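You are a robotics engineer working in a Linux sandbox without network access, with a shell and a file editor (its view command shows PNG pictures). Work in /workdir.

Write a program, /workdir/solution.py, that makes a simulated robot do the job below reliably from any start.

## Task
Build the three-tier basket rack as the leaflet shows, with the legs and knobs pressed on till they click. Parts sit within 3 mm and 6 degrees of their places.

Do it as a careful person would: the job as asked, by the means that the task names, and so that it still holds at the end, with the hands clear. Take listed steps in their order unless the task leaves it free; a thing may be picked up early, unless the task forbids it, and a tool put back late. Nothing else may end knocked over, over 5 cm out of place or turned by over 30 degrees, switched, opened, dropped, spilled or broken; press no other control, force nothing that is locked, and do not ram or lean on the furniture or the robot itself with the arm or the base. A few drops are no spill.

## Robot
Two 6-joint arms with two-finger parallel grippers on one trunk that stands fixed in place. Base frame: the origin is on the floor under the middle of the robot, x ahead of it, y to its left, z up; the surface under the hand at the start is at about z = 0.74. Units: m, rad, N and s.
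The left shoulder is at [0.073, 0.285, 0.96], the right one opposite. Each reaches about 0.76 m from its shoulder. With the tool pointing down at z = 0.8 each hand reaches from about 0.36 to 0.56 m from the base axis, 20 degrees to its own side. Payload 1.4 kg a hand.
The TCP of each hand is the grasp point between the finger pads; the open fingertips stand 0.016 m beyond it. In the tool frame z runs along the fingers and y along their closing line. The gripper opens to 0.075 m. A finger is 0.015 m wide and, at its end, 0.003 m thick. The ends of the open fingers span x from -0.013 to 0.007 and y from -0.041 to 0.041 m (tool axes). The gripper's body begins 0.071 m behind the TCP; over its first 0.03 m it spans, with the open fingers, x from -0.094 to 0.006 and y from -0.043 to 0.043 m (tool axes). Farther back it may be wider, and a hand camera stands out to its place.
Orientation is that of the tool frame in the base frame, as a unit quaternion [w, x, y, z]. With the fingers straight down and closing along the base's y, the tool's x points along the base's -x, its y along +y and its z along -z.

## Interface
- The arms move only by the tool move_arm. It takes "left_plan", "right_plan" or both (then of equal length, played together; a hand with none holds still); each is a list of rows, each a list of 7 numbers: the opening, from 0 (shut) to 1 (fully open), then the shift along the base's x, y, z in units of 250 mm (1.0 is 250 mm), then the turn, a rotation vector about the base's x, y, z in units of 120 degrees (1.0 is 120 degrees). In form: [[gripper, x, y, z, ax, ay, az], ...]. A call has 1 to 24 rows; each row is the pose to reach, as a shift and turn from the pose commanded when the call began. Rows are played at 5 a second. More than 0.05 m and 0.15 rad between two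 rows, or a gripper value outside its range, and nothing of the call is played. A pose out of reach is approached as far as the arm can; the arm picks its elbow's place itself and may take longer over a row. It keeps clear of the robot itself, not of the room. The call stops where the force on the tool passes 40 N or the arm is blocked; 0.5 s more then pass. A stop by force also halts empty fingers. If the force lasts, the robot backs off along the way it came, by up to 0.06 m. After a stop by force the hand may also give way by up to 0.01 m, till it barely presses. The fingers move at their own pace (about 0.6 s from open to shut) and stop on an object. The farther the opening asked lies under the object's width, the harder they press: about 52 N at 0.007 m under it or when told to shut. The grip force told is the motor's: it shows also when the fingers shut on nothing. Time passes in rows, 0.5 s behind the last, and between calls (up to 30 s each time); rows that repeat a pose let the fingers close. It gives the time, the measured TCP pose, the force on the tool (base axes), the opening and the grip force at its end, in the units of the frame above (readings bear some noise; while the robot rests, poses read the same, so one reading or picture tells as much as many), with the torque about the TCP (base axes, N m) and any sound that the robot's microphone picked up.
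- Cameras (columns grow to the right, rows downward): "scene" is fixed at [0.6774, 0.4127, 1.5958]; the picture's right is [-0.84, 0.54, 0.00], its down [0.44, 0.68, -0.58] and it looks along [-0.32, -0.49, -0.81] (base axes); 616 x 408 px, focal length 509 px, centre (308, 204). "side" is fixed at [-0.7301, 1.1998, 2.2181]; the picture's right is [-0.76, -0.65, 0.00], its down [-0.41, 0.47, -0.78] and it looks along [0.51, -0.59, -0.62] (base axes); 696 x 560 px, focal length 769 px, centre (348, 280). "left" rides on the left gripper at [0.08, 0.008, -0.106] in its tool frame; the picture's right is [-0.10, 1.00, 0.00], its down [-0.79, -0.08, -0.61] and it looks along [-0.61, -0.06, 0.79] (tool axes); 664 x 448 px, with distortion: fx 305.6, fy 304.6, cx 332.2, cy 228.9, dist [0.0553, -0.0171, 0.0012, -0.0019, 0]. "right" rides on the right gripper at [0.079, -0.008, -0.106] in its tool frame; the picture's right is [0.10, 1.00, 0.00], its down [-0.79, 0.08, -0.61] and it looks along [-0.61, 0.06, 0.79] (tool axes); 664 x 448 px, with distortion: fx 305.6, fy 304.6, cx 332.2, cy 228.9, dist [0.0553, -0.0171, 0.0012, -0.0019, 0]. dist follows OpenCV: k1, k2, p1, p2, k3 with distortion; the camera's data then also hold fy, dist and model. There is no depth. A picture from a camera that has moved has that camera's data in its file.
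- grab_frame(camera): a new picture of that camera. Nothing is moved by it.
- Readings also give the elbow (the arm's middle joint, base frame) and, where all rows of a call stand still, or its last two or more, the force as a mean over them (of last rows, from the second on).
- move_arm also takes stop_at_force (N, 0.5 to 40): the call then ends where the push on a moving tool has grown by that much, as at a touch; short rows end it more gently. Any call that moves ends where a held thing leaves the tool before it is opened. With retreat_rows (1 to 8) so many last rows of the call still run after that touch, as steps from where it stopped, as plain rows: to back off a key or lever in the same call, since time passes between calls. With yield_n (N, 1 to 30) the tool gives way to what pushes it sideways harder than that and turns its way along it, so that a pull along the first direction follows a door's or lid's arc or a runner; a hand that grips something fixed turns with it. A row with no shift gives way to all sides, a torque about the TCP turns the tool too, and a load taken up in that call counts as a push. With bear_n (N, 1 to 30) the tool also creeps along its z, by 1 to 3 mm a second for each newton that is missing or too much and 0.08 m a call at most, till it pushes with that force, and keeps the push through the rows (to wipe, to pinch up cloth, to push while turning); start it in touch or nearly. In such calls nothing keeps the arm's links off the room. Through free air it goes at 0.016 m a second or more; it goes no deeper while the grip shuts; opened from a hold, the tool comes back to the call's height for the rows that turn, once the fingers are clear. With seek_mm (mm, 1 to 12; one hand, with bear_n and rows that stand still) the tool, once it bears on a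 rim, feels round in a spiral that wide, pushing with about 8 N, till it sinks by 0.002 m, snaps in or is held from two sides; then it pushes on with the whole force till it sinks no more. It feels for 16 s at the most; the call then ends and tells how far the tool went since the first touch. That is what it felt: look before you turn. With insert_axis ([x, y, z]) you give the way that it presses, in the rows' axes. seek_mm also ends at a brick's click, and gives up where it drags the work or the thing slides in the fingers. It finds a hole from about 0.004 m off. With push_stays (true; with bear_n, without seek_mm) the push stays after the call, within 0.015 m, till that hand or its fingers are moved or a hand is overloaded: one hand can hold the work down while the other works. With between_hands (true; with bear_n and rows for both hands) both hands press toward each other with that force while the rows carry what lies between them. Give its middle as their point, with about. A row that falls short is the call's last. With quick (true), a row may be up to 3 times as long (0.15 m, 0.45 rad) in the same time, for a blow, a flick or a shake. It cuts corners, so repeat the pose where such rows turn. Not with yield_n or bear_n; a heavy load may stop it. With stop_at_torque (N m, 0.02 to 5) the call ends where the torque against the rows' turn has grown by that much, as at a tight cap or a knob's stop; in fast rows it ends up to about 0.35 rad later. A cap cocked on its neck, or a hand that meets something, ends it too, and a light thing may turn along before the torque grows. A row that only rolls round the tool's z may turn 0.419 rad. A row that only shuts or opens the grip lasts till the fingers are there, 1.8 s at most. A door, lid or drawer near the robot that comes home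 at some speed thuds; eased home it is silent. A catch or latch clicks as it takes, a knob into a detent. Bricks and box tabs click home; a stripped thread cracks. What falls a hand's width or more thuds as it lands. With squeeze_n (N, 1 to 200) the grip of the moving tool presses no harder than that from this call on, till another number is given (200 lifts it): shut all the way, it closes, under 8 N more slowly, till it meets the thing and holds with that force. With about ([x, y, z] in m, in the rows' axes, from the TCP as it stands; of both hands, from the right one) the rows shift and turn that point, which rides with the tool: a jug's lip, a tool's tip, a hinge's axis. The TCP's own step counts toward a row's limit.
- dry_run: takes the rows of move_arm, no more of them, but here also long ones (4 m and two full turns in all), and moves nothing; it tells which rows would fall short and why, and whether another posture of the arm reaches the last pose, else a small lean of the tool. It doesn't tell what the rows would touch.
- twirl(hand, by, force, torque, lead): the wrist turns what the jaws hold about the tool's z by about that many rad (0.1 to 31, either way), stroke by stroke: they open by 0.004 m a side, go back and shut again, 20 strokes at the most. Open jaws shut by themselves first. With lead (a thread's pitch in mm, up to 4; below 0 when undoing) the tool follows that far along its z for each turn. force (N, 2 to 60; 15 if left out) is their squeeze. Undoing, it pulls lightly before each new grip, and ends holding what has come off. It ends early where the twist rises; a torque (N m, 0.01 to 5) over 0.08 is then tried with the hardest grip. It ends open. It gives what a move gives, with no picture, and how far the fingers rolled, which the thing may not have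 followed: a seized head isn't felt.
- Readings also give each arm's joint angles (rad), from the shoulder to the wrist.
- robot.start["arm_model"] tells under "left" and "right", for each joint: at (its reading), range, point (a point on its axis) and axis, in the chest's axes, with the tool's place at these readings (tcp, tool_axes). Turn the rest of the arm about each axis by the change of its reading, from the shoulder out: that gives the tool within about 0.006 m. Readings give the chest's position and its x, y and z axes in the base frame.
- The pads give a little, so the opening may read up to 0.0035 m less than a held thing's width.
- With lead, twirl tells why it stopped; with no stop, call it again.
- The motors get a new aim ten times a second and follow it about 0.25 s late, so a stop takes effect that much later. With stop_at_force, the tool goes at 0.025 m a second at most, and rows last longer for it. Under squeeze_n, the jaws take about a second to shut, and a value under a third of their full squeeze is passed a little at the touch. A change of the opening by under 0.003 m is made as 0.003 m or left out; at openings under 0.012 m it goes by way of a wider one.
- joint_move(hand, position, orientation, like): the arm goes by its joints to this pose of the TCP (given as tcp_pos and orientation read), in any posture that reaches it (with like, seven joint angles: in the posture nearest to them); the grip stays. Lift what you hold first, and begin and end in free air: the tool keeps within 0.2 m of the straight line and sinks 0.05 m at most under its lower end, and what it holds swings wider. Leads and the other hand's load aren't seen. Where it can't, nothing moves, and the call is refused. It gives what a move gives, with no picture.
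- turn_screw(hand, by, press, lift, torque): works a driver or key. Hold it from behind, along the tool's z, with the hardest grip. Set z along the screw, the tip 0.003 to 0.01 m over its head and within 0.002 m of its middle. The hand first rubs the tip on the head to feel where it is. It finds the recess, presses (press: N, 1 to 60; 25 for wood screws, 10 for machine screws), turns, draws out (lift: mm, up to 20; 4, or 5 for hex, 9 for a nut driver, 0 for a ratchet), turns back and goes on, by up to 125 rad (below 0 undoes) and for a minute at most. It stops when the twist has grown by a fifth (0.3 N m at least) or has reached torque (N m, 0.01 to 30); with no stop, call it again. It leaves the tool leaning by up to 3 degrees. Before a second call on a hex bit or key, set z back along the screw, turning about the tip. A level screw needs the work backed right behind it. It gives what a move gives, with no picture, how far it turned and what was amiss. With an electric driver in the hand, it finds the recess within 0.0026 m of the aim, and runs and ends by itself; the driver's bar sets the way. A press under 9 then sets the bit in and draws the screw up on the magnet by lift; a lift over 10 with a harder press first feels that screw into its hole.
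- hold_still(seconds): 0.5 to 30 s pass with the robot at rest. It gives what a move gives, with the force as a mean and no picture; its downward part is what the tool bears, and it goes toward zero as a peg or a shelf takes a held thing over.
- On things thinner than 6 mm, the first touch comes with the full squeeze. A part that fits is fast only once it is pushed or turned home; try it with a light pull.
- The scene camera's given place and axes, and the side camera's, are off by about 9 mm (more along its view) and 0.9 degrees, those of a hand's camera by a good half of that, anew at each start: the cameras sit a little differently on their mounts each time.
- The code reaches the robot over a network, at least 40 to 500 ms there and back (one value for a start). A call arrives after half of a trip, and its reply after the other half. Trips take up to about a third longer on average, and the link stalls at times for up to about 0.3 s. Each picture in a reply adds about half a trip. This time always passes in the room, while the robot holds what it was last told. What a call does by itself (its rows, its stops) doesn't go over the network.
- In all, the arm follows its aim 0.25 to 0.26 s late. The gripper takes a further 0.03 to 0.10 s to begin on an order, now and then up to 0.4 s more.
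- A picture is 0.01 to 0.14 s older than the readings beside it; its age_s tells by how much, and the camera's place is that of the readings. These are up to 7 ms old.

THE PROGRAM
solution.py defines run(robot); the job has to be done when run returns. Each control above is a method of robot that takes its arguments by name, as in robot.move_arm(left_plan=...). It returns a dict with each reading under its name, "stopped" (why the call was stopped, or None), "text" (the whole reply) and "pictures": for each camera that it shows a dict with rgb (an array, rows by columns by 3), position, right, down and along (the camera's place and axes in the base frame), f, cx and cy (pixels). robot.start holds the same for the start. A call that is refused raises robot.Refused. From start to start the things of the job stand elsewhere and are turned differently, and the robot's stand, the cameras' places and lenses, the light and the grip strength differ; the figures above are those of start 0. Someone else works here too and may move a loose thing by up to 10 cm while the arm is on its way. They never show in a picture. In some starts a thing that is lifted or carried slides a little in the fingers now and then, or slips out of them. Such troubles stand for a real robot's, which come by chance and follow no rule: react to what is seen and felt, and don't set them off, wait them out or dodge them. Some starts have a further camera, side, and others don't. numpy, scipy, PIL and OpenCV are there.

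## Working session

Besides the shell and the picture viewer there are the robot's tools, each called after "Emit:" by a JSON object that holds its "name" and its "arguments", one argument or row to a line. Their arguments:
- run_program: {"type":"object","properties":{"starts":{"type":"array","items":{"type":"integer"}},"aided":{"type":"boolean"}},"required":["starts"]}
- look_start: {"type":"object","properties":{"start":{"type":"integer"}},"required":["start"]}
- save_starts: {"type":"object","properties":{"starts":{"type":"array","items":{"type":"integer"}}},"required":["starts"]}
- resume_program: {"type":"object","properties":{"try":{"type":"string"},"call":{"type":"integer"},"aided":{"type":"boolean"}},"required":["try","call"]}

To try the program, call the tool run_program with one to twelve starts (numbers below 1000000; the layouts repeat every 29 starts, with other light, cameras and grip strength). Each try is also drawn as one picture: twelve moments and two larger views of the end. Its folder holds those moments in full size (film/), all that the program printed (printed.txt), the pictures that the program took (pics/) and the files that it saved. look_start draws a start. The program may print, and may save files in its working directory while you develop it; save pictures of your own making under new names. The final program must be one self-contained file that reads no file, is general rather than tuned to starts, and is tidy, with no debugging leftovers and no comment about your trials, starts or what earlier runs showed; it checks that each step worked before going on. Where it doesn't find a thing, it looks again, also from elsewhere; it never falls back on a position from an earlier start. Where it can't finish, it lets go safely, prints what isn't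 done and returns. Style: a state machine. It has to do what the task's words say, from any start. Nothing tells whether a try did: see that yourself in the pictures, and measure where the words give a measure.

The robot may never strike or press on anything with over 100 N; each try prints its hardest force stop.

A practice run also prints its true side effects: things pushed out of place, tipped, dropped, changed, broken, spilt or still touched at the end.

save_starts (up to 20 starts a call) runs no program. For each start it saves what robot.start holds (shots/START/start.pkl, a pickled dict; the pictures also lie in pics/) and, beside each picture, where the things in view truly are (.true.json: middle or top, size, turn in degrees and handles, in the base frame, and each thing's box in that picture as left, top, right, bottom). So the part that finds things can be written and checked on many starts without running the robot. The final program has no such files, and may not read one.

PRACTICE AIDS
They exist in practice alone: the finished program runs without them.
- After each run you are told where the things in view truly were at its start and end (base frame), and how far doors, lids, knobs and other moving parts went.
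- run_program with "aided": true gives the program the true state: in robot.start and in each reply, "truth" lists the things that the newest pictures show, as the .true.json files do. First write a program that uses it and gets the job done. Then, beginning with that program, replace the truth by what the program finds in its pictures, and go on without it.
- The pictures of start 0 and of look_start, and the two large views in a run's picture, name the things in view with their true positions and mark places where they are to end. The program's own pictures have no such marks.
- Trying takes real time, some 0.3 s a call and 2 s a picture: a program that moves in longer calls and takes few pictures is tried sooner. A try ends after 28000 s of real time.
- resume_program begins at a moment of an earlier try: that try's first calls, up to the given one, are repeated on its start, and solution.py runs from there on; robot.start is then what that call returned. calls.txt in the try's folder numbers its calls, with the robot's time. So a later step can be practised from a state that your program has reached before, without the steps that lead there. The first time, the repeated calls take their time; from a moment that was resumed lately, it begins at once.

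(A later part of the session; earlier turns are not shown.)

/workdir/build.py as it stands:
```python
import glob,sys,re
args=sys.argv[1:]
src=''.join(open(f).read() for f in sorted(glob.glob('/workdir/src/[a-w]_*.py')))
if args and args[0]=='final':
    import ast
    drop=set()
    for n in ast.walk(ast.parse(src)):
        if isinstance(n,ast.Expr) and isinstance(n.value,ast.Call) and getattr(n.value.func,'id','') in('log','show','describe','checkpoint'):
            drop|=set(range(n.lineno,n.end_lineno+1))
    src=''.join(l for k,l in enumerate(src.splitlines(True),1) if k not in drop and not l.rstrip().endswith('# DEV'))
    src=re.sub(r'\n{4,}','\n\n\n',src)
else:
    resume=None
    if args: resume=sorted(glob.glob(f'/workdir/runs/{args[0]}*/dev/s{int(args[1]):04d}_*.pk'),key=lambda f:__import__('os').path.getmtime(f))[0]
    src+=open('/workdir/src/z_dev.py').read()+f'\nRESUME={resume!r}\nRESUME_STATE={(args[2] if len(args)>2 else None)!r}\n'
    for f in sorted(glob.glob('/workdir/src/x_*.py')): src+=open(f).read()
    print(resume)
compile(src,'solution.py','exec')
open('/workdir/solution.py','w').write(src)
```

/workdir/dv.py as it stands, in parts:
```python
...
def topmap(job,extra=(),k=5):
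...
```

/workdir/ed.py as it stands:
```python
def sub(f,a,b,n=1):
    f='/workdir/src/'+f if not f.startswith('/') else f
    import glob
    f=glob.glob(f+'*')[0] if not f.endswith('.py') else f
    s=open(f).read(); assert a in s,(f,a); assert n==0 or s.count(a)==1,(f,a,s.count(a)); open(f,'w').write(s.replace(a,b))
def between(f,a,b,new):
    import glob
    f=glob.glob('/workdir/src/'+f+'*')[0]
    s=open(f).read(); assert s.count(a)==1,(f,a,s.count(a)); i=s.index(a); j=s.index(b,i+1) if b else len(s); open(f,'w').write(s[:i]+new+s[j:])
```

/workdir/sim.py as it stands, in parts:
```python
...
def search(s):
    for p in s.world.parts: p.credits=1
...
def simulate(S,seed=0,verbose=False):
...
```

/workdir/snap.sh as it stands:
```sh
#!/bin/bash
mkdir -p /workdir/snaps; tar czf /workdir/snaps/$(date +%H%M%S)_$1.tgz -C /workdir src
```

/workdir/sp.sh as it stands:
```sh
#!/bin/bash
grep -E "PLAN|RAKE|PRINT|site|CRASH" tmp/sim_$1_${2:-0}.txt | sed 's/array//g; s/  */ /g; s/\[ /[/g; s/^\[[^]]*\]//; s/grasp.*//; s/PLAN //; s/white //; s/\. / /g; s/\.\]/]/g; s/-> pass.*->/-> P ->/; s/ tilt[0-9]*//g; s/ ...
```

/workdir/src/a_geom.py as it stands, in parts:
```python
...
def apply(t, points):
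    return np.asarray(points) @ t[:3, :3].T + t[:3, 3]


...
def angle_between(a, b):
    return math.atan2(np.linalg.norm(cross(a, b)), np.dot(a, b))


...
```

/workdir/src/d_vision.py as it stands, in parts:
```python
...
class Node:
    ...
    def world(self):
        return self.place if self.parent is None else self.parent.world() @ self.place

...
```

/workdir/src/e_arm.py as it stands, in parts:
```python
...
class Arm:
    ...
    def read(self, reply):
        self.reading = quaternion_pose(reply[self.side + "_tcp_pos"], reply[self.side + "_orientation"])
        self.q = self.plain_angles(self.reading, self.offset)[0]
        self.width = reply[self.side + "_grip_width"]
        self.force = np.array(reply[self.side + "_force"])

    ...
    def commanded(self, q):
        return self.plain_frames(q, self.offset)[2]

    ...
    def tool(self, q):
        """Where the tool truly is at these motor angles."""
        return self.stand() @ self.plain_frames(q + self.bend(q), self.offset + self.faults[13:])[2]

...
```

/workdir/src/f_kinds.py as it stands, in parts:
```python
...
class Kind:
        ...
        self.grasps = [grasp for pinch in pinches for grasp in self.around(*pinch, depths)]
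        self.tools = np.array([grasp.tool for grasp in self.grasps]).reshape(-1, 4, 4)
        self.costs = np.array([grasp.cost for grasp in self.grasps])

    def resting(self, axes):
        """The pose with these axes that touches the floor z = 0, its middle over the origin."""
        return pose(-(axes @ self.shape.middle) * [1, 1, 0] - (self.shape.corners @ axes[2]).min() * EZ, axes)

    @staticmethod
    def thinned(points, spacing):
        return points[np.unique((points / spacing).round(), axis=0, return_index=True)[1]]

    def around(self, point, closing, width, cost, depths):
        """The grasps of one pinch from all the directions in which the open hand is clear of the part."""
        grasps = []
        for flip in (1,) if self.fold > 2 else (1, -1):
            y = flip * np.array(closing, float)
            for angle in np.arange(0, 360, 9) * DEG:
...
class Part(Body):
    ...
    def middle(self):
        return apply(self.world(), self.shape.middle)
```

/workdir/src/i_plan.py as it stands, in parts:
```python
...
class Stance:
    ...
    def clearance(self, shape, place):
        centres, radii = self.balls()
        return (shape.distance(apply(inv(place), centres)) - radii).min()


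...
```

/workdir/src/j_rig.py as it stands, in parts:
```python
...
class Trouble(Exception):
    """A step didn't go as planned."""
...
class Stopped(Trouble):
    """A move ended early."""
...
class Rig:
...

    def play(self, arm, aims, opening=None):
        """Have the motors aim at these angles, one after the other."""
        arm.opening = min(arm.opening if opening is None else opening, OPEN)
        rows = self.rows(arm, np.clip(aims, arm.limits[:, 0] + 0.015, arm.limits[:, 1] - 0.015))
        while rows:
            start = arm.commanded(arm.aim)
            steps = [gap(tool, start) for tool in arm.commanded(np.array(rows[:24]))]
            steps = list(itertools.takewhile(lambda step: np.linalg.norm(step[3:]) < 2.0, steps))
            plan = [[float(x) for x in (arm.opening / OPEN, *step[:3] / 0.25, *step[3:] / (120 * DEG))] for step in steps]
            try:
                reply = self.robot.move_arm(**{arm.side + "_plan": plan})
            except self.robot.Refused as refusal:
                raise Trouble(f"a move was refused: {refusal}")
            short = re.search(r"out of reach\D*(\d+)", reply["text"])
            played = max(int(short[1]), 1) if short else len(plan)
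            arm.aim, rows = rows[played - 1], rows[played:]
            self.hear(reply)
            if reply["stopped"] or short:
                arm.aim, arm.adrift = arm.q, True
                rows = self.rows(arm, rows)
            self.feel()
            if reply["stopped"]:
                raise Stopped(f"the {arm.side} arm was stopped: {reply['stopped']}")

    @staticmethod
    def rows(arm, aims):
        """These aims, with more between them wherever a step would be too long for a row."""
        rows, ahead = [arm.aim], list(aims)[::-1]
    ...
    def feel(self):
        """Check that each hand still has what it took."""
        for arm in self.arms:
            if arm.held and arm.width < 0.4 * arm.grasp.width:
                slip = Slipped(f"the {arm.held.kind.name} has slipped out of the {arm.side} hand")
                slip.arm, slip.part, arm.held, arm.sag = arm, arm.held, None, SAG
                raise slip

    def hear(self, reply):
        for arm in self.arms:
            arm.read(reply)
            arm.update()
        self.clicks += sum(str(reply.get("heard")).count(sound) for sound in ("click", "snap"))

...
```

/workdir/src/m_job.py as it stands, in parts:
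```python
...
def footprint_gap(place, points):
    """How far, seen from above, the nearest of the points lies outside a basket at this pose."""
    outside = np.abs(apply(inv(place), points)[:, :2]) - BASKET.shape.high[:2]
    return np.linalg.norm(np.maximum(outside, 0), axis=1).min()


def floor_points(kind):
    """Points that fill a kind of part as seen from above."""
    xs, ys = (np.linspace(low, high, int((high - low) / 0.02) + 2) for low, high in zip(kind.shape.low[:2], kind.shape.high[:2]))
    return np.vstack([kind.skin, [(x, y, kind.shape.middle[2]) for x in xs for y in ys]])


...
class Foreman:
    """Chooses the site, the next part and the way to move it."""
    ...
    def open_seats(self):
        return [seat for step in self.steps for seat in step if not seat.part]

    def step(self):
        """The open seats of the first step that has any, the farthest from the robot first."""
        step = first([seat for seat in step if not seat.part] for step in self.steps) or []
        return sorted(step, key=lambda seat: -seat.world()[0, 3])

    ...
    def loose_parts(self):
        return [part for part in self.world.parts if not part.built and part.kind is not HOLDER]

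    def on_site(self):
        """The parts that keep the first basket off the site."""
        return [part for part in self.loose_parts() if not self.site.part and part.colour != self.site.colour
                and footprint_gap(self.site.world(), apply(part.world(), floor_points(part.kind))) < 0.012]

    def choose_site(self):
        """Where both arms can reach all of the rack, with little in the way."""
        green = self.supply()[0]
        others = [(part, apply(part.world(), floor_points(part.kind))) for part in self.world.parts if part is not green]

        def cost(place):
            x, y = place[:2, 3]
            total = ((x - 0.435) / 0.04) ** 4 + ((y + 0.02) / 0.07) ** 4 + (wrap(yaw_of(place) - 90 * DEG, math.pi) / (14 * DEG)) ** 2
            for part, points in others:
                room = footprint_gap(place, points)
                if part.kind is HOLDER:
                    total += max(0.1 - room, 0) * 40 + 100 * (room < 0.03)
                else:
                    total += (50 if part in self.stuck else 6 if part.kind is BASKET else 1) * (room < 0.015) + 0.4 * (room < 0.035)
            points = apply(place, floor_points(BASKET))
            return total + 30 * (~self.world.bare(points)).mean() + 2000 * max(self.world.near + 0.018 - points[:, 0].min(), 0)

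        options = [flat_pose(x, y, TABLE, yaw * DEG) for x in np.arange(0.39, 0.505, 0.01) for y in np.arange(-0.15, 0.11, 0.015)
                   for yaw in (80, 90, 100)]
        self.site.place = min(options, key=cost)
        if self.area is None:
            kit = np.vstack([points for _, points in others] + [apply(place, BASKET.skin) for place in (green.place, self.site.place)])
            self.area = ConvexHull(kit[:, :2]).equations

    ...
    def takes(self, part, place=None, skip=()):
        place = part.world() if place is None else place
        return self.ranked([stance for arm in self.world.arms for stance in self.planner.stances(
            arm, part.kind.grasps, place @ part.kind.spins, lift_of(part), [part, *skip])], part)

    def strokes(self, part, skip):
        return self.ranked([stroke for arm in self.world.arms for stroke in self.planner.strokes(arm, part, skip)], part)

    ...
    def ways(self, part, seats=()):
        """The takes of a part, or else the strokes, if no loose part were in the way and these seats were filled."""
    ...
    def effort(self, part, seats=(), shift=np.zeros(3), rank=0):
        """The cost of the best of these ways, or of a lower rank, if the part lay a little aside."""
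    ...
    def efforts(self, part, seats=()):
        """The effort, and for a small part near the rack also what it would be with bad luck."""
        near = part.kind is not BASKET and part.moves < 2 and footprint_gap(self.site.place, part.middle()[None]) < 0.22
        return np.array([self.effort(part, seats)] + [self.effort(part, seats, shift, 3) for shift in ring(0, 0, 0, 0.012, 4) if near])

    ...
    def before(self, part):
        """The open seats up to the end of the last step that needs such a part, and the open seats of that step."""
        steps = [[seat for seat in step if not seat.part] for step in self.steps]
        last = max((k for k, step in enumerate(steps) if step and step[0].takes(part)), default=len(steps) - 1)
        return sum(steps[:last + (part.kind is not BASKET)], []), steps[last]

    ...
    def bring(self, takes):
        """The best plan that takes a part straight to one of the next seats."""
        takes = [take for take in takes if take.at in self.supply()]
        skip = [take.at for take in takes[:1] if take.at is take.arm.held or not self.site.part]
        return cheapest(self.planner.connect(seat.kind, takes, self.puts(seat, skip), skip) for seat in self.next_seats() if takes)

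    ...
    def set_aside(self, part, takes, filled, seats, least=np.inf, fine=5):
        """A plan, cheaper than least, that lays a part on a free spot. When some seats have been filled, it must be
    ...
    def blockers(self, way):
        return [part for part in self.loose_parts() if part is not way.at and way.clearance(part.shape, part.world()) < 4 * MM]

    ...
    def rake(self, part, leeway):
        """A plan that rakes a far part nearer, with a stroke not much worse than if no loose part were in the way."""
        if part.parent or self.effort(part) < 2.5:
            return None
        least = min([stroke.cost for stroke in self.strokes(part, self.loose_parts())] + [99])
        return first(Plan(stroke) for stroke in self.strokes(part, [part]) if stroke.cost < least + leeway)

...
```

```bash
cd /workdir && ./sp.sh 18 | uniq -c | head -32; echo; ./sp.sh 20 | head -24; echo; ./sp.sh 8 | head -22
```

```text
      1  site [0.46 -0.05] 90.0
      1  black knob r c0.5 at[361 -116] -> spot r c0.5 at[448 -290] 
      1  leg l c0.8 at[532 37] -> spot l c0.8 at[458 262] 
      1  leg r c1.6 at[633 -94] -> spot r c1.5 at[491 -345] 
      1  RAKE leg [677 -29] r c4.4 at[694 -22] roll89 pull35 beyond29
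      1  RAKE leg [656 -44] l c4.1 at[676 -55] roll-85 pull60 beyond33
      1  RAKE leg [677 43] r c5.5 at[682 46] roll-66 pull16 beyond18
      1  RAKE leg [669 35] r c5.3 at[679 41] roll-66 pull16 beyond23
      1  leg l c1.6 at[637 35] -> spot l c1.4 at[478 163] 
      1  blue cup r c0.2 at[388 -14] -> spot r c0.3 at[343 -292] 
      1  green basket r c0.4 at[494 -200] -> spot r c0.4 at[457 -139] 
      1  divider r c0.4 at[336 -398] -> SEAT r c0.3 at[457 -46] 
      1  leg l c0.6 at[465 94] -> P -> SEAT r c0.2 at[517 -136 832] 
      1  leg l c0.9 at[365 267] -> SEAT l c1.2 at[510 50 814] 
      1  leg r c1.0 at[498 -313] -> SEAT r c1.2 at[391 38 825] 
      1  leg l c1.0 at[360 158] -> SEAT l c1.2 at[393 -128 834] 
      1  yellow basket l c0.5 at[572 328] -> SEAT l c0.5 at[457 47 873] 
      1  divider r c0.5 at[371 -407] -> SEAT r c0.3 at[457 -46 883] 
      1  leg l c0.6 at[510 147] -> P -> SEAT r c0.3 at[517 -136 933] 
      1  leg l c0.7 at[458 260] -> P -> SEAT r c0.6 at[517 43 932] 
      1  leg l c1.0 at[338 -7] -> P -> SEAT r c0.3 at[398 42 933] 
     15  PRINT there is no way to bring a leg to its place
      1  PRINT Not done: leg, red basket, white divider, black knob, black knob, black knob, black

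 site [0.43 -0 ] 90.0
 black knob r c0.5 at[401 -64] -> spot r c0.5 at[321 -201] 
 black knob r c0.7 at[596 -136] -> spot r c0.7 at[502 -319] 
 yellow basket l c0.4 at[569 324] -> spot l c0.4 at[492 345] 
 RAKE leg [652 -22] r c5.4 at[675 -11] roll70 pull16 beyond37
 PRINT there is no room to rake the leg nearer
 site [0.43 -0 ] 90.0
 RAKE leg [654 -23] l c4.9 at[667 -30] roll-32 pull35 beyond26
 site [0.43 -0 ] 90.0
 RAKE leg [683 60] l c3.8 at[698 53] roll-66 pull60 beyond26
 site [0.43 -0 ] 90.0
 RAKE leg [651 68] l c4.3 at[656 66] roll-65 pull35 beyond13
 site [0.43 -0 ] 90.0
 yellow basket l c0.4 at[492 345] -> spot l c0.4 at[544 366] 
 site [0.43 -0 ] 90.0
 yellow basket l c0.4 at[544 366] -> spot l c0.5 at[428 314] 
 site [0.43 -0 ] 90.0
 blue cup r c0.2 at[365 -11] -> spot r c0.3 at[389 -376] 
 site [0.43 -0 ] 90.0
 green basket l c0.4 at[504 90] -> spot l c0.4 at[427 92] 
 RAKE leg [634 75] l c3.3 at[654 67] roll-95 pull60 beyond27
 leg l c1.7 at[579 72] -> spot l c1.1 at[327 209] 
 RAKE leg [635 -12] l c3.6 at[650 -21] roll-95 pull60 beyond26
 RAKE leg [607 3] l c3.3 at[625 -7] roll-95 pull60 beyond27

 site [0.46 -0.02] 90.0
 leg r c0.6 at[411 -69] -> spot r c0.7 at[388 -260] 
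 blue cup r c1.3 at[658 -129] -> spot r c1.1 at[544 -405] 
 RAKE basket [731 -460] r c3.9 at[670 -446] roll94 pull60 beyond57
 leg l c0.6 at[380 -2] -> spot l c0.7 at[414 188] 
 green basket r c0.4 at[514 -177] -> spot r c0.4 at[457 -109] 
 RAKE leg [695 13] r c5.2 at[655 20] roll97 pull60 beyond32
 RAKE leg [729 -30] r c5.3 at[723 -66] roll-100 pull60 beyond32
 RAKE leg [705 0] r c5.3 at[664 3] roll97 pull60 beyond32
 RAKE leg [726 -22] r c6.0 at[719 -58] roll84 pull35 beyond32
 RAKE leg [711 -5] l c5.2 at[723 -10] roll70 pull35 beyond26
 RAKE leg [687 7] r c4.1 at[701 14] roll96 pull60 beyond27
 RAKE leg [647 -13] r c3.8 at[687 6] roll96 pull60 beyond54
 leg r c1.4 at[603 -45] -> spot r c1.4 at[580 -198] 
 divider r c0.3 at[390 -472] -> SEAT r c0.3 at[457 -16] 
 leg l c0.9 at[377 121] -> SEAT l c1.2 at[511 80 834] 
 leg l c0.9 at[426 217] -> SEAT l c1.3 at[513 -98 834] 
 leg r c0.9 at[397 -291] -> SEAT r c1.2 at[393 67 834] 
 leg l c0.9 at[476 166] -> SEAT l c1.2 at[393 -98 834] 
 black knob r c0.6 at[352 -101] -> spot r c0.6 at[376 -272] 
 yellow basket l c0.5 at[627 242] -> SEAT l c0.6 at[456 77 872] 
 divider r c0.5 at[425 -478] -> SEAT r c0.4 at[456 -16 882] 
```

```bash
cd /workdir && cat > t38.py <<'EOF'
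exec(open('sim.py').read().split("if __name__")[0])
class Halt(BaseException): pass
S=int(sys.argv[1]); at=eval(sys.argv[2]); stop=int(sys.argv[3])
_u=Foreman.urgent
def u(self):
    global F; F=self
    p=min(self.loose_parts(),key=lambda p:np.linalg.norm(p.middle()[:2]-at)); U=_u(self)
    sys.stdout.write(f"{len(self.open_seats())} {p.middle()[:2]*1e3//1} {p.world()[:2,2]} {self.efforts(p)} {self.efforts(p,self.step())} {p in U} takes {len(self.takes(p))} strokes {len(self.strokes(p,[p]))} {[(type(w).__name__[:3],[b.kind.name for b in self.blockers(w)]) for w in self.ways(p)[:2]]}\n")
    if len(self.open_seats())==stop: raise Halt
    return U
Foreman.urgent=u
try: simulate(S,int(sys.argv[4]) if len(sys.argv)>4 else 0)
except Halt: pass
cv2.imwrite('tmp/a.png',topmap(type('J',(),dict(world=F.world,foreman=F)),k=8))
EOF
python3 t38.py 18 '[.62,-.03]' 18
```

```text
20 [677. -29.] [ 0.92 -0.39] [6.75 6.88 6.84 6.72 6.75] [6.75 6.92 6.87 6.73 6.77] True takes 0 strokes 7 [('Str', ['basket']), ('Str', ['basket', 'leg'])]
20 [677. -29.] [ 0.92 -0.39] [6.75 6.88 6.84 6.72 6.75] [6.75 6.92 6.87 6.73 6.77] True takes 0 strokes 7 [('Str', ['basket']), ('Str', ['basket', 'leg'])]
20 [677. -29.] [ 0.92 -0.39] [6.75 6.88 6.84 6.72 6.75] [6.75 6.92 6.87 6.73 6.77] True takes 0 strokes 7 [('Str', ['basket']), ('Str', ['basket', 'leg'])]
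20 [677. -29.] [ 0.92 -0.39] [6.75 6.88 6.84 6.72 6.75] [6.75 6.92 6.87 6.73 6.77] True takes 0 strokes 9 [('Str', ['basket']), ('Str', ['basket'])]
20 [656. -44.] [ 0.91 -0.41] [6.56 6.68 6.64 6.5  6.56] [6.57 6.71 6.66 6.51 6.59] True takes 0 strokes 11 [('Str', ['basket']), ('Str', ['basket'])]
20 [610. -18.] [ 0.95 -0.31] [1.37 2.17 1.44 1.46 2.17] [99.    7.53 99.   99.   99.  ] True takes 0 strokes 18 [('Sta', ['basket']), ('Sta', ['basket'])]
20 [610. -18.] [ 0.95 -0.31] [1.37 2.17 1.44 1.46 2.17] [99.    7.53 99.   99.   99.  ] True takes 0 strokes 18 [('Sta', ['basket']), ('Sta', ['basket'])]
20 [610. -18.] [ 0.95 -0.31] [1.37 2.17 1.44 1.46 2.17] [99.    7.53 99.   99.   99.  ] True takes 0 strokes 18 [('Sta', ['basket']), ('Sta', ['basket'])]
20 [610. -18.] [ 0.95 -0.31] [1.37 2.17 1.44 1.46 2.17] [99.    7.53 99.   99.   99.  ] True takes 0 strokes 18 [('Sta', ['basket']), ('Sta', ['basket'])]
20 [610. -18.] [ 0.95 -0.31] [1.37 2.17 1.44 1.46 2.17] [99.    7.53 99.   99.   99.  ] True takes 0 strokes 18 [('Sta', ['basket']), ('Sta', ['basket'])]
19 [610. -18.] [ 0.95 -0.31] [99.    7.53 99.   99.   99.  ] [99.    7.53 99.   99.   99.  ] True takes 0 strokes 0 []
18 [610. -18.] [ 0.95 -0.31] [99.    7.53 99.   99.   99.  ] [99 99 99 99 99] True takes 0 strokes 0 []
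```

View /workdir/tmp/a.png

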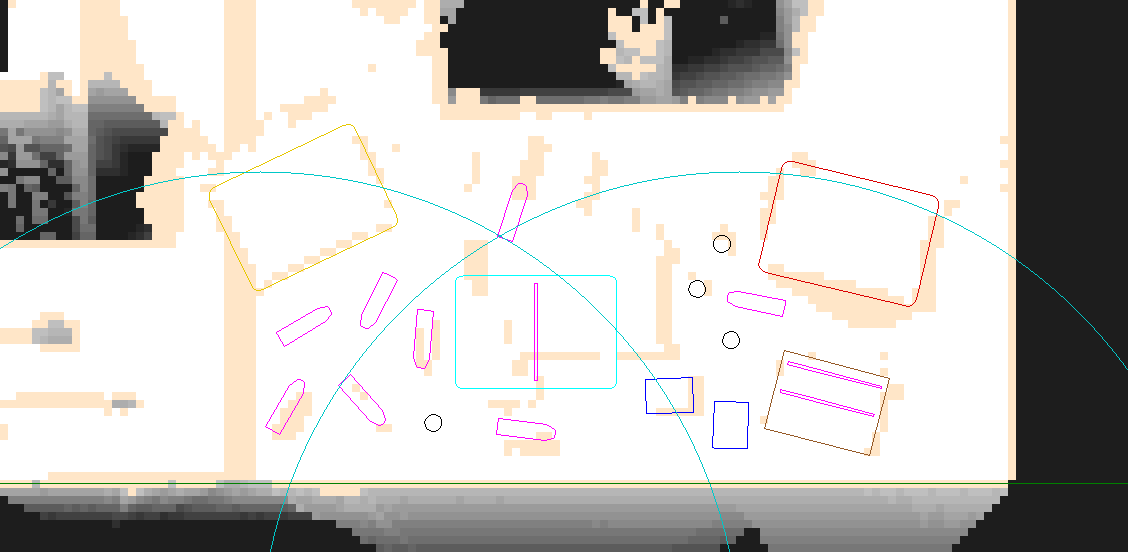

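```bash
cd /workdir && python3 - <<'EOF'
from ed import *
between('m_','    def on_site(self)','    def choose_site','''    def on_site(self):
        """The parts that keep the first basket off the site: they lie there, or it would shut them off for good."""
        return [part for part in self.loose_parts() if not self.site.part and part.colour != self.site.colour and (
            footprint_gap(self.site.world(), apply(part.world(), floor_points(part.kind))) < 0.012
            or self.stuck.count(part) < 2 and self.effort(part, [self.site]) > self.effort(part) + 4)]

''')
sub('m_','''        others = [(part, apply(part.world(), floor_points(part.kind))) for part in self.world.parts if part is not green]
''','''        others = [(part, apply(part.world(), floor_points(part.kind))) for part in self.world.parts if part is not green]
        needed = [self.ways(part)[3:4] for part in self.loose_parts() if part in self.stuck]
''')
sub('m_','''            points = apply(place, floor_points(BASKET))
''','''            total += 20 * sum(way.clearance(BASKET.shape, place) < 4 * MM for ways in needed for way in ways)
            points = apply(place, floor_points(BASKET))
''')
EOF
(CAP=200 python3 sim.py '[18,20,8,24]' > tmp/s1.txt 2>&1 &); CAP=200 timeout 570 python3 sim.py '[18,20,11,23]' 1 > tmp/s2.txt 2>&1; sleep 20;  cat tmp/s1.txt tmp/s2.txt | cut -c1-250; ./sp.sh 18 | uniq -c | head -22
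```

```text
18 0 site [ 0.46 -0.02] aside 7 rake 4 pass 3 maxput 2.7 cpu 63  []
20 0 site [0.43 0.  ] aside 8 rake 7 pass 5 maxput 3.1 cpu 88  ['there is no room to rake the leg nearer', 'there is no room to grip the leg that way']
8 0 site [ 0.46 -0.02] aside 6 rake 8 pass 4 maxput 1.3 cpu 74  []
24 0 site [ 0.46 -0.03] aside 9 rake 4 pass 6 maxput 1.9 cpu 51  ['there is no room to grip the knob that way']
18 1 site [ 0.46 -0.05] aside 7 rake 4 pass 2 maxput 2.0 cpu 60  ['there is no room to grip the leg that way']
20 1 site [ 0.43 -0.  ] aside 8 rake 3 pass 7 maxput 1.3 cpu 62  []
11 1 site [0.43 0.02] aside 5 rake 2 pass 8 maxput 1.2 cpu 45  ['there is no room to grip the leg that way']
23 1 site [ 0.42 -0.08] aside 6 rake 8 pass 4 maxput 1.8 cpu 106  ['there is no room to grip the leg that way', 'there is no way to bring a black knob to its place', 'Not done: black knob, blue cup, blue cup']
      1  site [0.46 -0.05] 90.0
      1  black knob r c0.5 at[361 -116] -> spot r c0.5 at[448 -290] 
      1  leg l c0.8 at[532 37] -> spot l c0.8 at[458 262] 
      1  leg r c1.6 at[633 -94] -> spot r c1.5 at[491 -345] 
      1  RAKE leg [677 -29] r c4.4 at[694 -22] roll89 pull35 beyond29
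      1  RAKE leg [656 -44] l c4.1 at[676 -55] roll-85 pull60 beyond33
      1  RAKE leg [677 43] r c5.5 at[682 46] roll-66 pull16 beyond18
      1  RAKE leg [669 35] r c5.3 at[679 41] roll-66 pull16 beyond23
      1  leg l c1.6 at[637 35] -> spot l c1.4 at[478 163] 
      1  blue cup r c0.2 at[388 -14] -> spot r c0.3 at[343 -292] 
      1  leg l c0.6 at[465 94] -> spot l c0.8 at[326 186] 
      1  green basket r c0.4 at[494 -200] -> spot r c0.4 at[457 -109] 
      1  divider r c0.4 at[336 -398] -> SEAT r c0.3 at[457 -16] 
      1  leg l c1.4 at[587 -10] -> P -> SEAT r c0.2 at[517 -106 823] 
      1  leg l c0.9 at[343 202] -> SEAT l c1.2 at[510 80 825] 
      1  leg l c0.9 at[365 267] -> SEAT l c1.2 at[393 -98 814] 
      1  leg r c1.0 at[498 -313] -> SEAT r c1.2 at[393 67 825] 
      1  yellow basket l c0.5 at[572 328] -> SEAT l c0.5 at[457 77 873] 
      1  divider r c0.5 at[371 -407] -> SEAT r c0.5 at[457 -16 883] 
      1  leg l c1.0 at[360 158] -> SEAT l c1.2 at[510 80 935] 
      1  leg l c0.7 at[455 266] -> P -> SEAT r c0.3 at[517 -106 933] 
      1  leg l c1.0 at[338 -7] -> P -> SEAT r c0.2 at[397 -107 933] 
```

```bash
cd /workdir && ./sp.sh 23 1 | uniq -c | head -50; python3 t38.py 23 '[.73,-.16]' 14 1
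```

```text
      1  site [0.42 -0.08] 90.0
      1  black knob r c0.5 at[381 -147] -> spot r c0.5 at[421 -290] 
      1  leg l c1.4 at[600 106] -> spot l c1.4 at[396 256] 
      1  red basket r c0.5 at[593 -290] -> spot r c0.7 at[531 -381] 
      1  RAKE knob [739 -161] r c3.9 at[760 -157] roll99 pull60 beyond33
      1  RAKE leg [719 84] l c4.7 at[750 73] roll87 pull60 beyond45
      1  blue cup r c0.4 at[418 -17] -> spot r c0.4 at[466 -259] 
      1  green basket r c0.5 at[472 -65] -> spot r c0.4 at[417 17] 
      1  leg l c2.2 at[643 99] -> spot l c2.2 at[463 425] 
      1  RAKE leg [742 -64] r c5.0 at[751 -61] roll-86 pull35 beyond22
      1  RAKE leg [720 -70] r c4.0 at[738 -64] roll-96 pull60 beyond30
      1  RAKE leg [687 -82] r c3.7 at[712 -73] roll98 pull60 beyond36
      1  leg r c1.3 at[624 -111] -> spot r c1.4 at[567 -253] 
      1  divider r c0.3 at[416 -417] -> SEAT r c0.3 at[417 -76] 
      1  leg l c0.8 at[510 70] -> P -> SEAT r c0.2 at[477 -166 832] 
      1  leg l c1.3 at[469 419] -> SEAT l c1.0 at[472 21 836] 
      1  leg l c1.0 at[412 322] -> SEAT l c1.2 at[354 -157 803] 
      1  leg l c1.4 at[347 127] -> SEAT l c1.0 at[353 22 836] 
      1  PRINT there is no room to grip the leg that way
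      1  leg r c1.2 at[557 -143] -> SEAT r c1.6 at[352 8] 
      1  yellow basket l c0.6 at[493 245] -> SEAT l c0.5 at[417 17 873] 
      1  divider r c0.4 at[452 -417] -> SEAT r c0.3 at[417 -76 883] 
      1  leg l c0.6 at[421 232] -> P -> SEAT r c0.2 at[477 -166 933] 
      1  leg r c0.8 at[594 -233] -> P -> SEAT l c0.3 at[477 16 933] 
      1  leg l c2.2 at[350 130] -> SEAT l c1.8 at[355 -157 942] 
      1  leg r c1.0 at[413 79] -> P -> SEAT l c0.2 at[358 16 933] 
      1  red basket r c0.6 at[531 -375] -> SEAT r c0.6 at[417 -169 974] 
      1  divider r c0.6 at[488 -417] -> SEAT r c0.5 at[416 -76 984] 
      1  black knob r c0.7 at[417 -289] -> SEAT r c0.6 at[474 -168 1004] 
      1  RAKE knob [689 -177] r c3.5 at[711 -173] roll98 pull60 beyond31
      1  RAKE knob [656 -184] r c3.2 at[680 -179] roll97 pull60 beyond31
      1  RAKE knob [607 -193] r c3.1 at[632 -188] roll87 pull60 beyond31
      1  black knob r c0.9 at[365 -432] -> SEAT r c0.8 at[474 10 1003] 
      1  black knob r c0.8 at[348 -250] -> SEAT r c0.6 at[356 10 1004] 
     15  PRINT there is no way to bring a black knob to its place
      1  PRINT Not done: black knob, blue cup, blue cup
20 [ 739. -161.] [-0.76 -0.65] [6.91] [6.91] True takes 0 strokes 1 [('Str', ['basket']), ('Str', ['basket'])]
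20 [ 739. -161.] [-0.76 -0.65] [6.91] [6.91] True takes 0 strokes 1 [('Str', ['basket']), ('Str', ['basket'])]
20 [ 739. -161.] [-0.76 -0.65] [6.91] [6.91] True takes 0 strokes 1 [('Str', ['basket']), ('Str', ['basket'])]
20 [ 739. -161.] [-0.76 -0.65] [6.91] [6.91] True takes 0 strokes 21 [('Str', []), ('Str', ['basket'])]
20 [ 689. -177.] [-0.92 -0.39] [ 1.52  6.56  6.51 99.    6.48] [ 1.52  6.56  6.51 99.    6.48] False takes 1 strokes 21 [('Sta', [])]
20 [ 689. -177.] [-0.92 -0.39] [ 1.52  6.56  6.51 99.    6.48] [ 1.52  6.56  6.51 99.    6.48] False takes 1 strokes 21 [('Sta', [])]
20 [ 689. -177.] [-0.92 -0.39] [ 1.52  6.56  6.51 99.    6.48] [ 1.52  6.56  6.51 99.    6.48] False takes 1 strokes 19 [('Sta', [])]
19 [ 689. -177.] [-0.92 -0.39] [ 1.52  6.56  6.51 99.    6.48] [ 1.52  6.56  6.51 99.    6.48] True takes 1 strokes 43 [('Sta', [])]
19 [ 689. -177.] [-0.92 -0.39] [ 1.52  6.56  6.51 99.    6.48] [ 1.52  6.56  6.51 99.    6.48] True takes 1 strokes 43 [('Sta', [])]
19 [ 689. -177.] [-0.92 -0.39] [ 1.52  6.56  6.51 99.    6.48] [ 1.52  6.56  6.51 99.    6.48] True takes 1 strokes 43 [('Sta', [])]
19 [ 689. -177.] [-0.92 -0.39] [ 1.52  6.56  6.51 99.    6.48] [ 1.52  6.56  6.51 99.    6.48] True takes 1 strokes 43 [('Sta', [])]
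19 [ 689. -177.] [-0.92 -0.39] [ 1.52  6.56  6.51 99.    6.48] [ 1.52  6.56  6.51 99.    6.48] True takes 1 strokes 42 [('Sta', [])]
19 [ 689. -177.] [-0.92 -0.39] [ 1.52  6.56  6.51 99.    6.48] [ 1.52  6.56  6.51 99.    6.48] True takes 1 strokes 41 [('Sta', [])]
18 [ 689. -177.] [-0.92 -0.39] [ 1.52  6.56  6.51 99.    6.48] [ 1.52  6.56  6.51 99.    6.48] True takes 1 strokes 41 [('Sta', [])]
17 [ 689. -177.] [-0.92 -0.39] [ 1.52  6.56  6.51 99.    6.48] [ 1.52  6.56  6.51 99.    6.48] True takes 1 strokes 32 [('Sta', [])]
16 [ 689. -177.] [-0.92 -0.39] [ 1.52  6.56  6.51 99.    6.48] [ 1.52  6.56  6.51 99.    6.48] True takes 1 strokes 32 [('Sta', [])]
15 [ 689. -177.] [-0.92 -0.39] [ 1.52  6.56  6.51 99.    6.48] [ 1.52  6.56  6.51 99.    6.48] True takes 1 strokes 32 [('Sta', [])]
15 [ 689. -177.] [-0.92 -0.39] [ 1.52  6.56  6.51 99.    6.48] [ 1.52  6.56  6.51 99.    6.48] True takes 1 strokes 32 [('Sta', [])]
14 [ 689. -177.] [-0.92 -0.39] [ 1.52  6.56  6.51 99.    6.48] [ 1.52  6.57  6.51 99.    6.48] True takes 1 strokes 33 [('Sta', [])]
```

View /workdir/tmp/a.png

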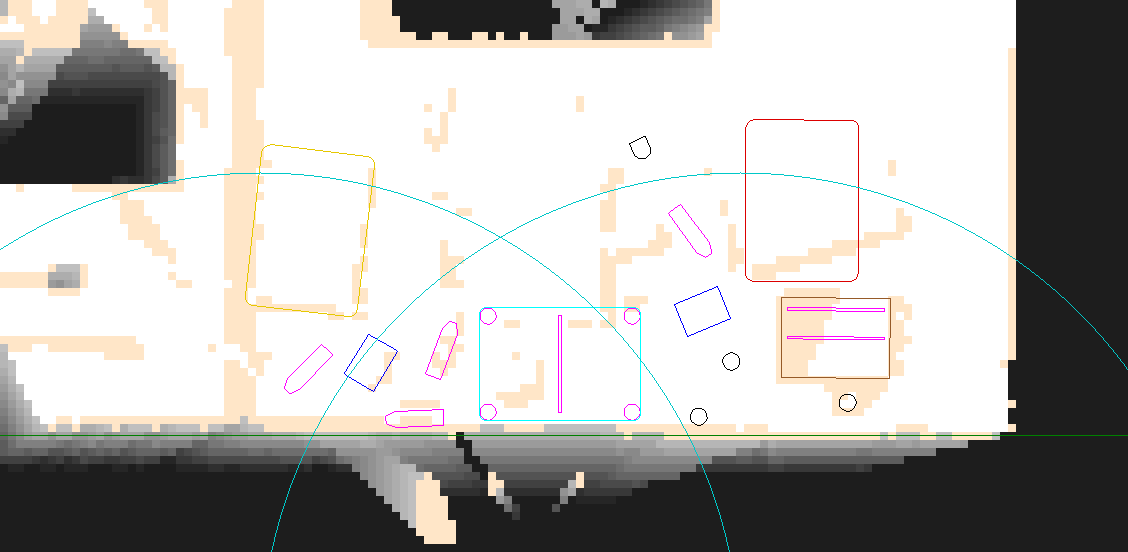

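```bash
cd /workdir && cat >> t38.py <<'EOF'
DEV['log']=None; import builtins; print=builtins.print
p=min(F.loose_parts(),key=lambda p:np.linalg.norm(p.middle()[:2]-at))
T=F.takes(p); print([(t.arm.side[0],round(float(t.cost),1),t.grasp.tool[:3,2].round(1),round(angle_between(-EZ,t.tool[:3,2])/DEG)) for t in T][:10])
print(F.bring(T), F.set_aside(p,T,*F.before(p)))
EOF
python3 t38.py 23 '[.6,-.2]' 3 1 | tail -5
```

```text
4 [ 561. -202.] [-0.93 -0.36] [99 99 99 99 99] [99 99 99 99 99] True takes 0 strokes 0 []
3 [ 561. -202.] [-0.93 -0.36] [99 99 99 99 99] [99 99 99 99 99] True takes 0 strokes 0 []
[]
[26 0s 80c] aside knob inf
None None
```

```bash
cd /workdir && python3 - <<'EOF'
from ed import *
sub('m_','if part.parent or self.effort(part) < 2.5:','if part.parent or self.effort(part, rank=3 * (leeway > 1 and part.kind is not BASKET)) < 2.5:')
between('j_','    def play(self','    @staticmethod\n    def rows','''    def play(self, arm, aims, opening=None):
        """Have the motors aim at these angles, one after the other. With the elbow nearly straight, the joints' own
        friction reads as a great force, so a stop there is believed only when it comes again and again."""
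        arm.opening, stops = min(arm.opening if opening is None else opening, OPEN), 0
        rows = self.rows(arm, np.clip(aims, arm.limits[:, 0] + 0.015, arm.limits[:, 1] - 0.015))
        while rows:
            start = arm.commanded(arm.aim)
            steps = [gap(tool, start) for tool in arm.commanded(np.array(rows[:24]))]
            steps = list(itertools.takewhile(lambda step: np.linalg.norm(step[3:]) < 2.0, steps))
            plan = [[float(x) for x in (arm.opening / OPEN, *step[:3] / 0.25, *step[3:] / (120 * DEG))] for step in steps]
            try:
                reply = self.robot.move_arm(**{arm.side + "_plan": plan})
            except self.robot.Refused as refusal:
                raise Trouble(f"a move was refused: {refusal}")
            short = re.search(r"(?:stopped in row|out of reach)\\D*(\\d+)", reply["text"])
            played = min(max(int(short[1]), 1), len(plan)) if short else len(plan)
            arm.aim, rows = rows[played - 1], rows[played - bool(reply["stopped"]):]
            self.hear(reply)
            if reply["stopped"] or short:
                arm.aim, arm.adrift = arm.q, True
                rows = self.rows(arm, rows)
            self.feel()
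            stops += bool(reply["stopped"])
            if reply["stopped"] and (arm.q[2] > 0.45 or stops > 2):
                raise Stopped(f"the {arm.side} arm was stopped: {reply['stopped']}")

''')
EOF
(CAP=200 python3 sim.py '[23,18,12]' 1 > tmp/s1.txt 2>&1 &); CAP=200 timeout 570 python3 sim.py '[23,19,16]' 2 > tmp/s2.txt 2>&1; sleep 10;  cat tmp/s1.txt tmp/s2.txt | cut -c1-250; grep -h "TEXT" runs/02[3-8]*/log.txt | sed 's/^[^]]*\]//; s/[0-9.]\+/N/g' | cut -c1-150 | sort | uniq -c | sort -rn | head -20
```

```text
23 1 site [ 0.42 -0.08] aside 6 rake 6 pass 5 maxput 3.4 cpu 53  ['there is no room to grip the leg that way']
18 1 site [ 0.46 -0.05] aside 7 rake 4 pass 2 maxput 2.0 cpu 61  ['there is no room to grip the leg that way']
12 1 site [ 0.47 -0.12] aside 4 rake 0 pass 6 maxput 1.4 cpu 40  ['there is no room to grip the leg that way']
23 2 site [0.42 0.01] aside 10 rake 9 pass 4 maxput 3.5 cpu 72  ['there is no room to grip the leg that way']
19 2 site [0.44 0.03] aside 2 rake 0 pass 4 maxput 1.8 cpu 42  ['there is no room to grip the leg that way']
16 2 site [ 0.47 -0.09] aside 3 rake 1 pass 4 maxput 1.2 cpu 43  []
    320    TEXT heard: snap
    157    TEXT stops so far: N, the hardest at N N
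      9    TEXT stops so far: N, the hardest at N N | stopped in row N (left hand): the force on the tool passed its limit at N N (the readings are from after
      6    TEXT stopped in row N (right hand): the force on the tool passed its limit at N N (the readings are from after the stop); the commanded pose is now
      4    TEXT right hand out of reach, approached as far as the arm can: row N (row N: joint N at its end (N is at the shoulder); short by N m and N rad)
      2    TEXT right hand out of reach, approached as far as the arm can: row N (row N: the arm would meet the other arm; short by N m and N rad)
      1    TEXT stops so far: N, the hardest at N N | stopped in row N (right hand): the arm was blocked; the commanded pose is now the measured one
      1    TEXT left hand out of reach, approached as far as the arm can: row N (row N: joint N at its end (N is at the shoulder); short by N m and N rad)
      1    TEXT heard: thud, thud, thud | stopped in row N (left hand): the held thing left the tool; the commanded pose is now the measured one
      1    TEXT heard: thud, thud
      1    TEXT heard: thud
      1    TEXT heard: snap | stops so far: N, the hardest at N N
```

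```bash
cd /workdir && python3 build.py && ./snap.sh before029 && python3 -c "import ast;ast.parse(open('solution.py').read())" && pgrep -fa sim.py
```

```text
None
```

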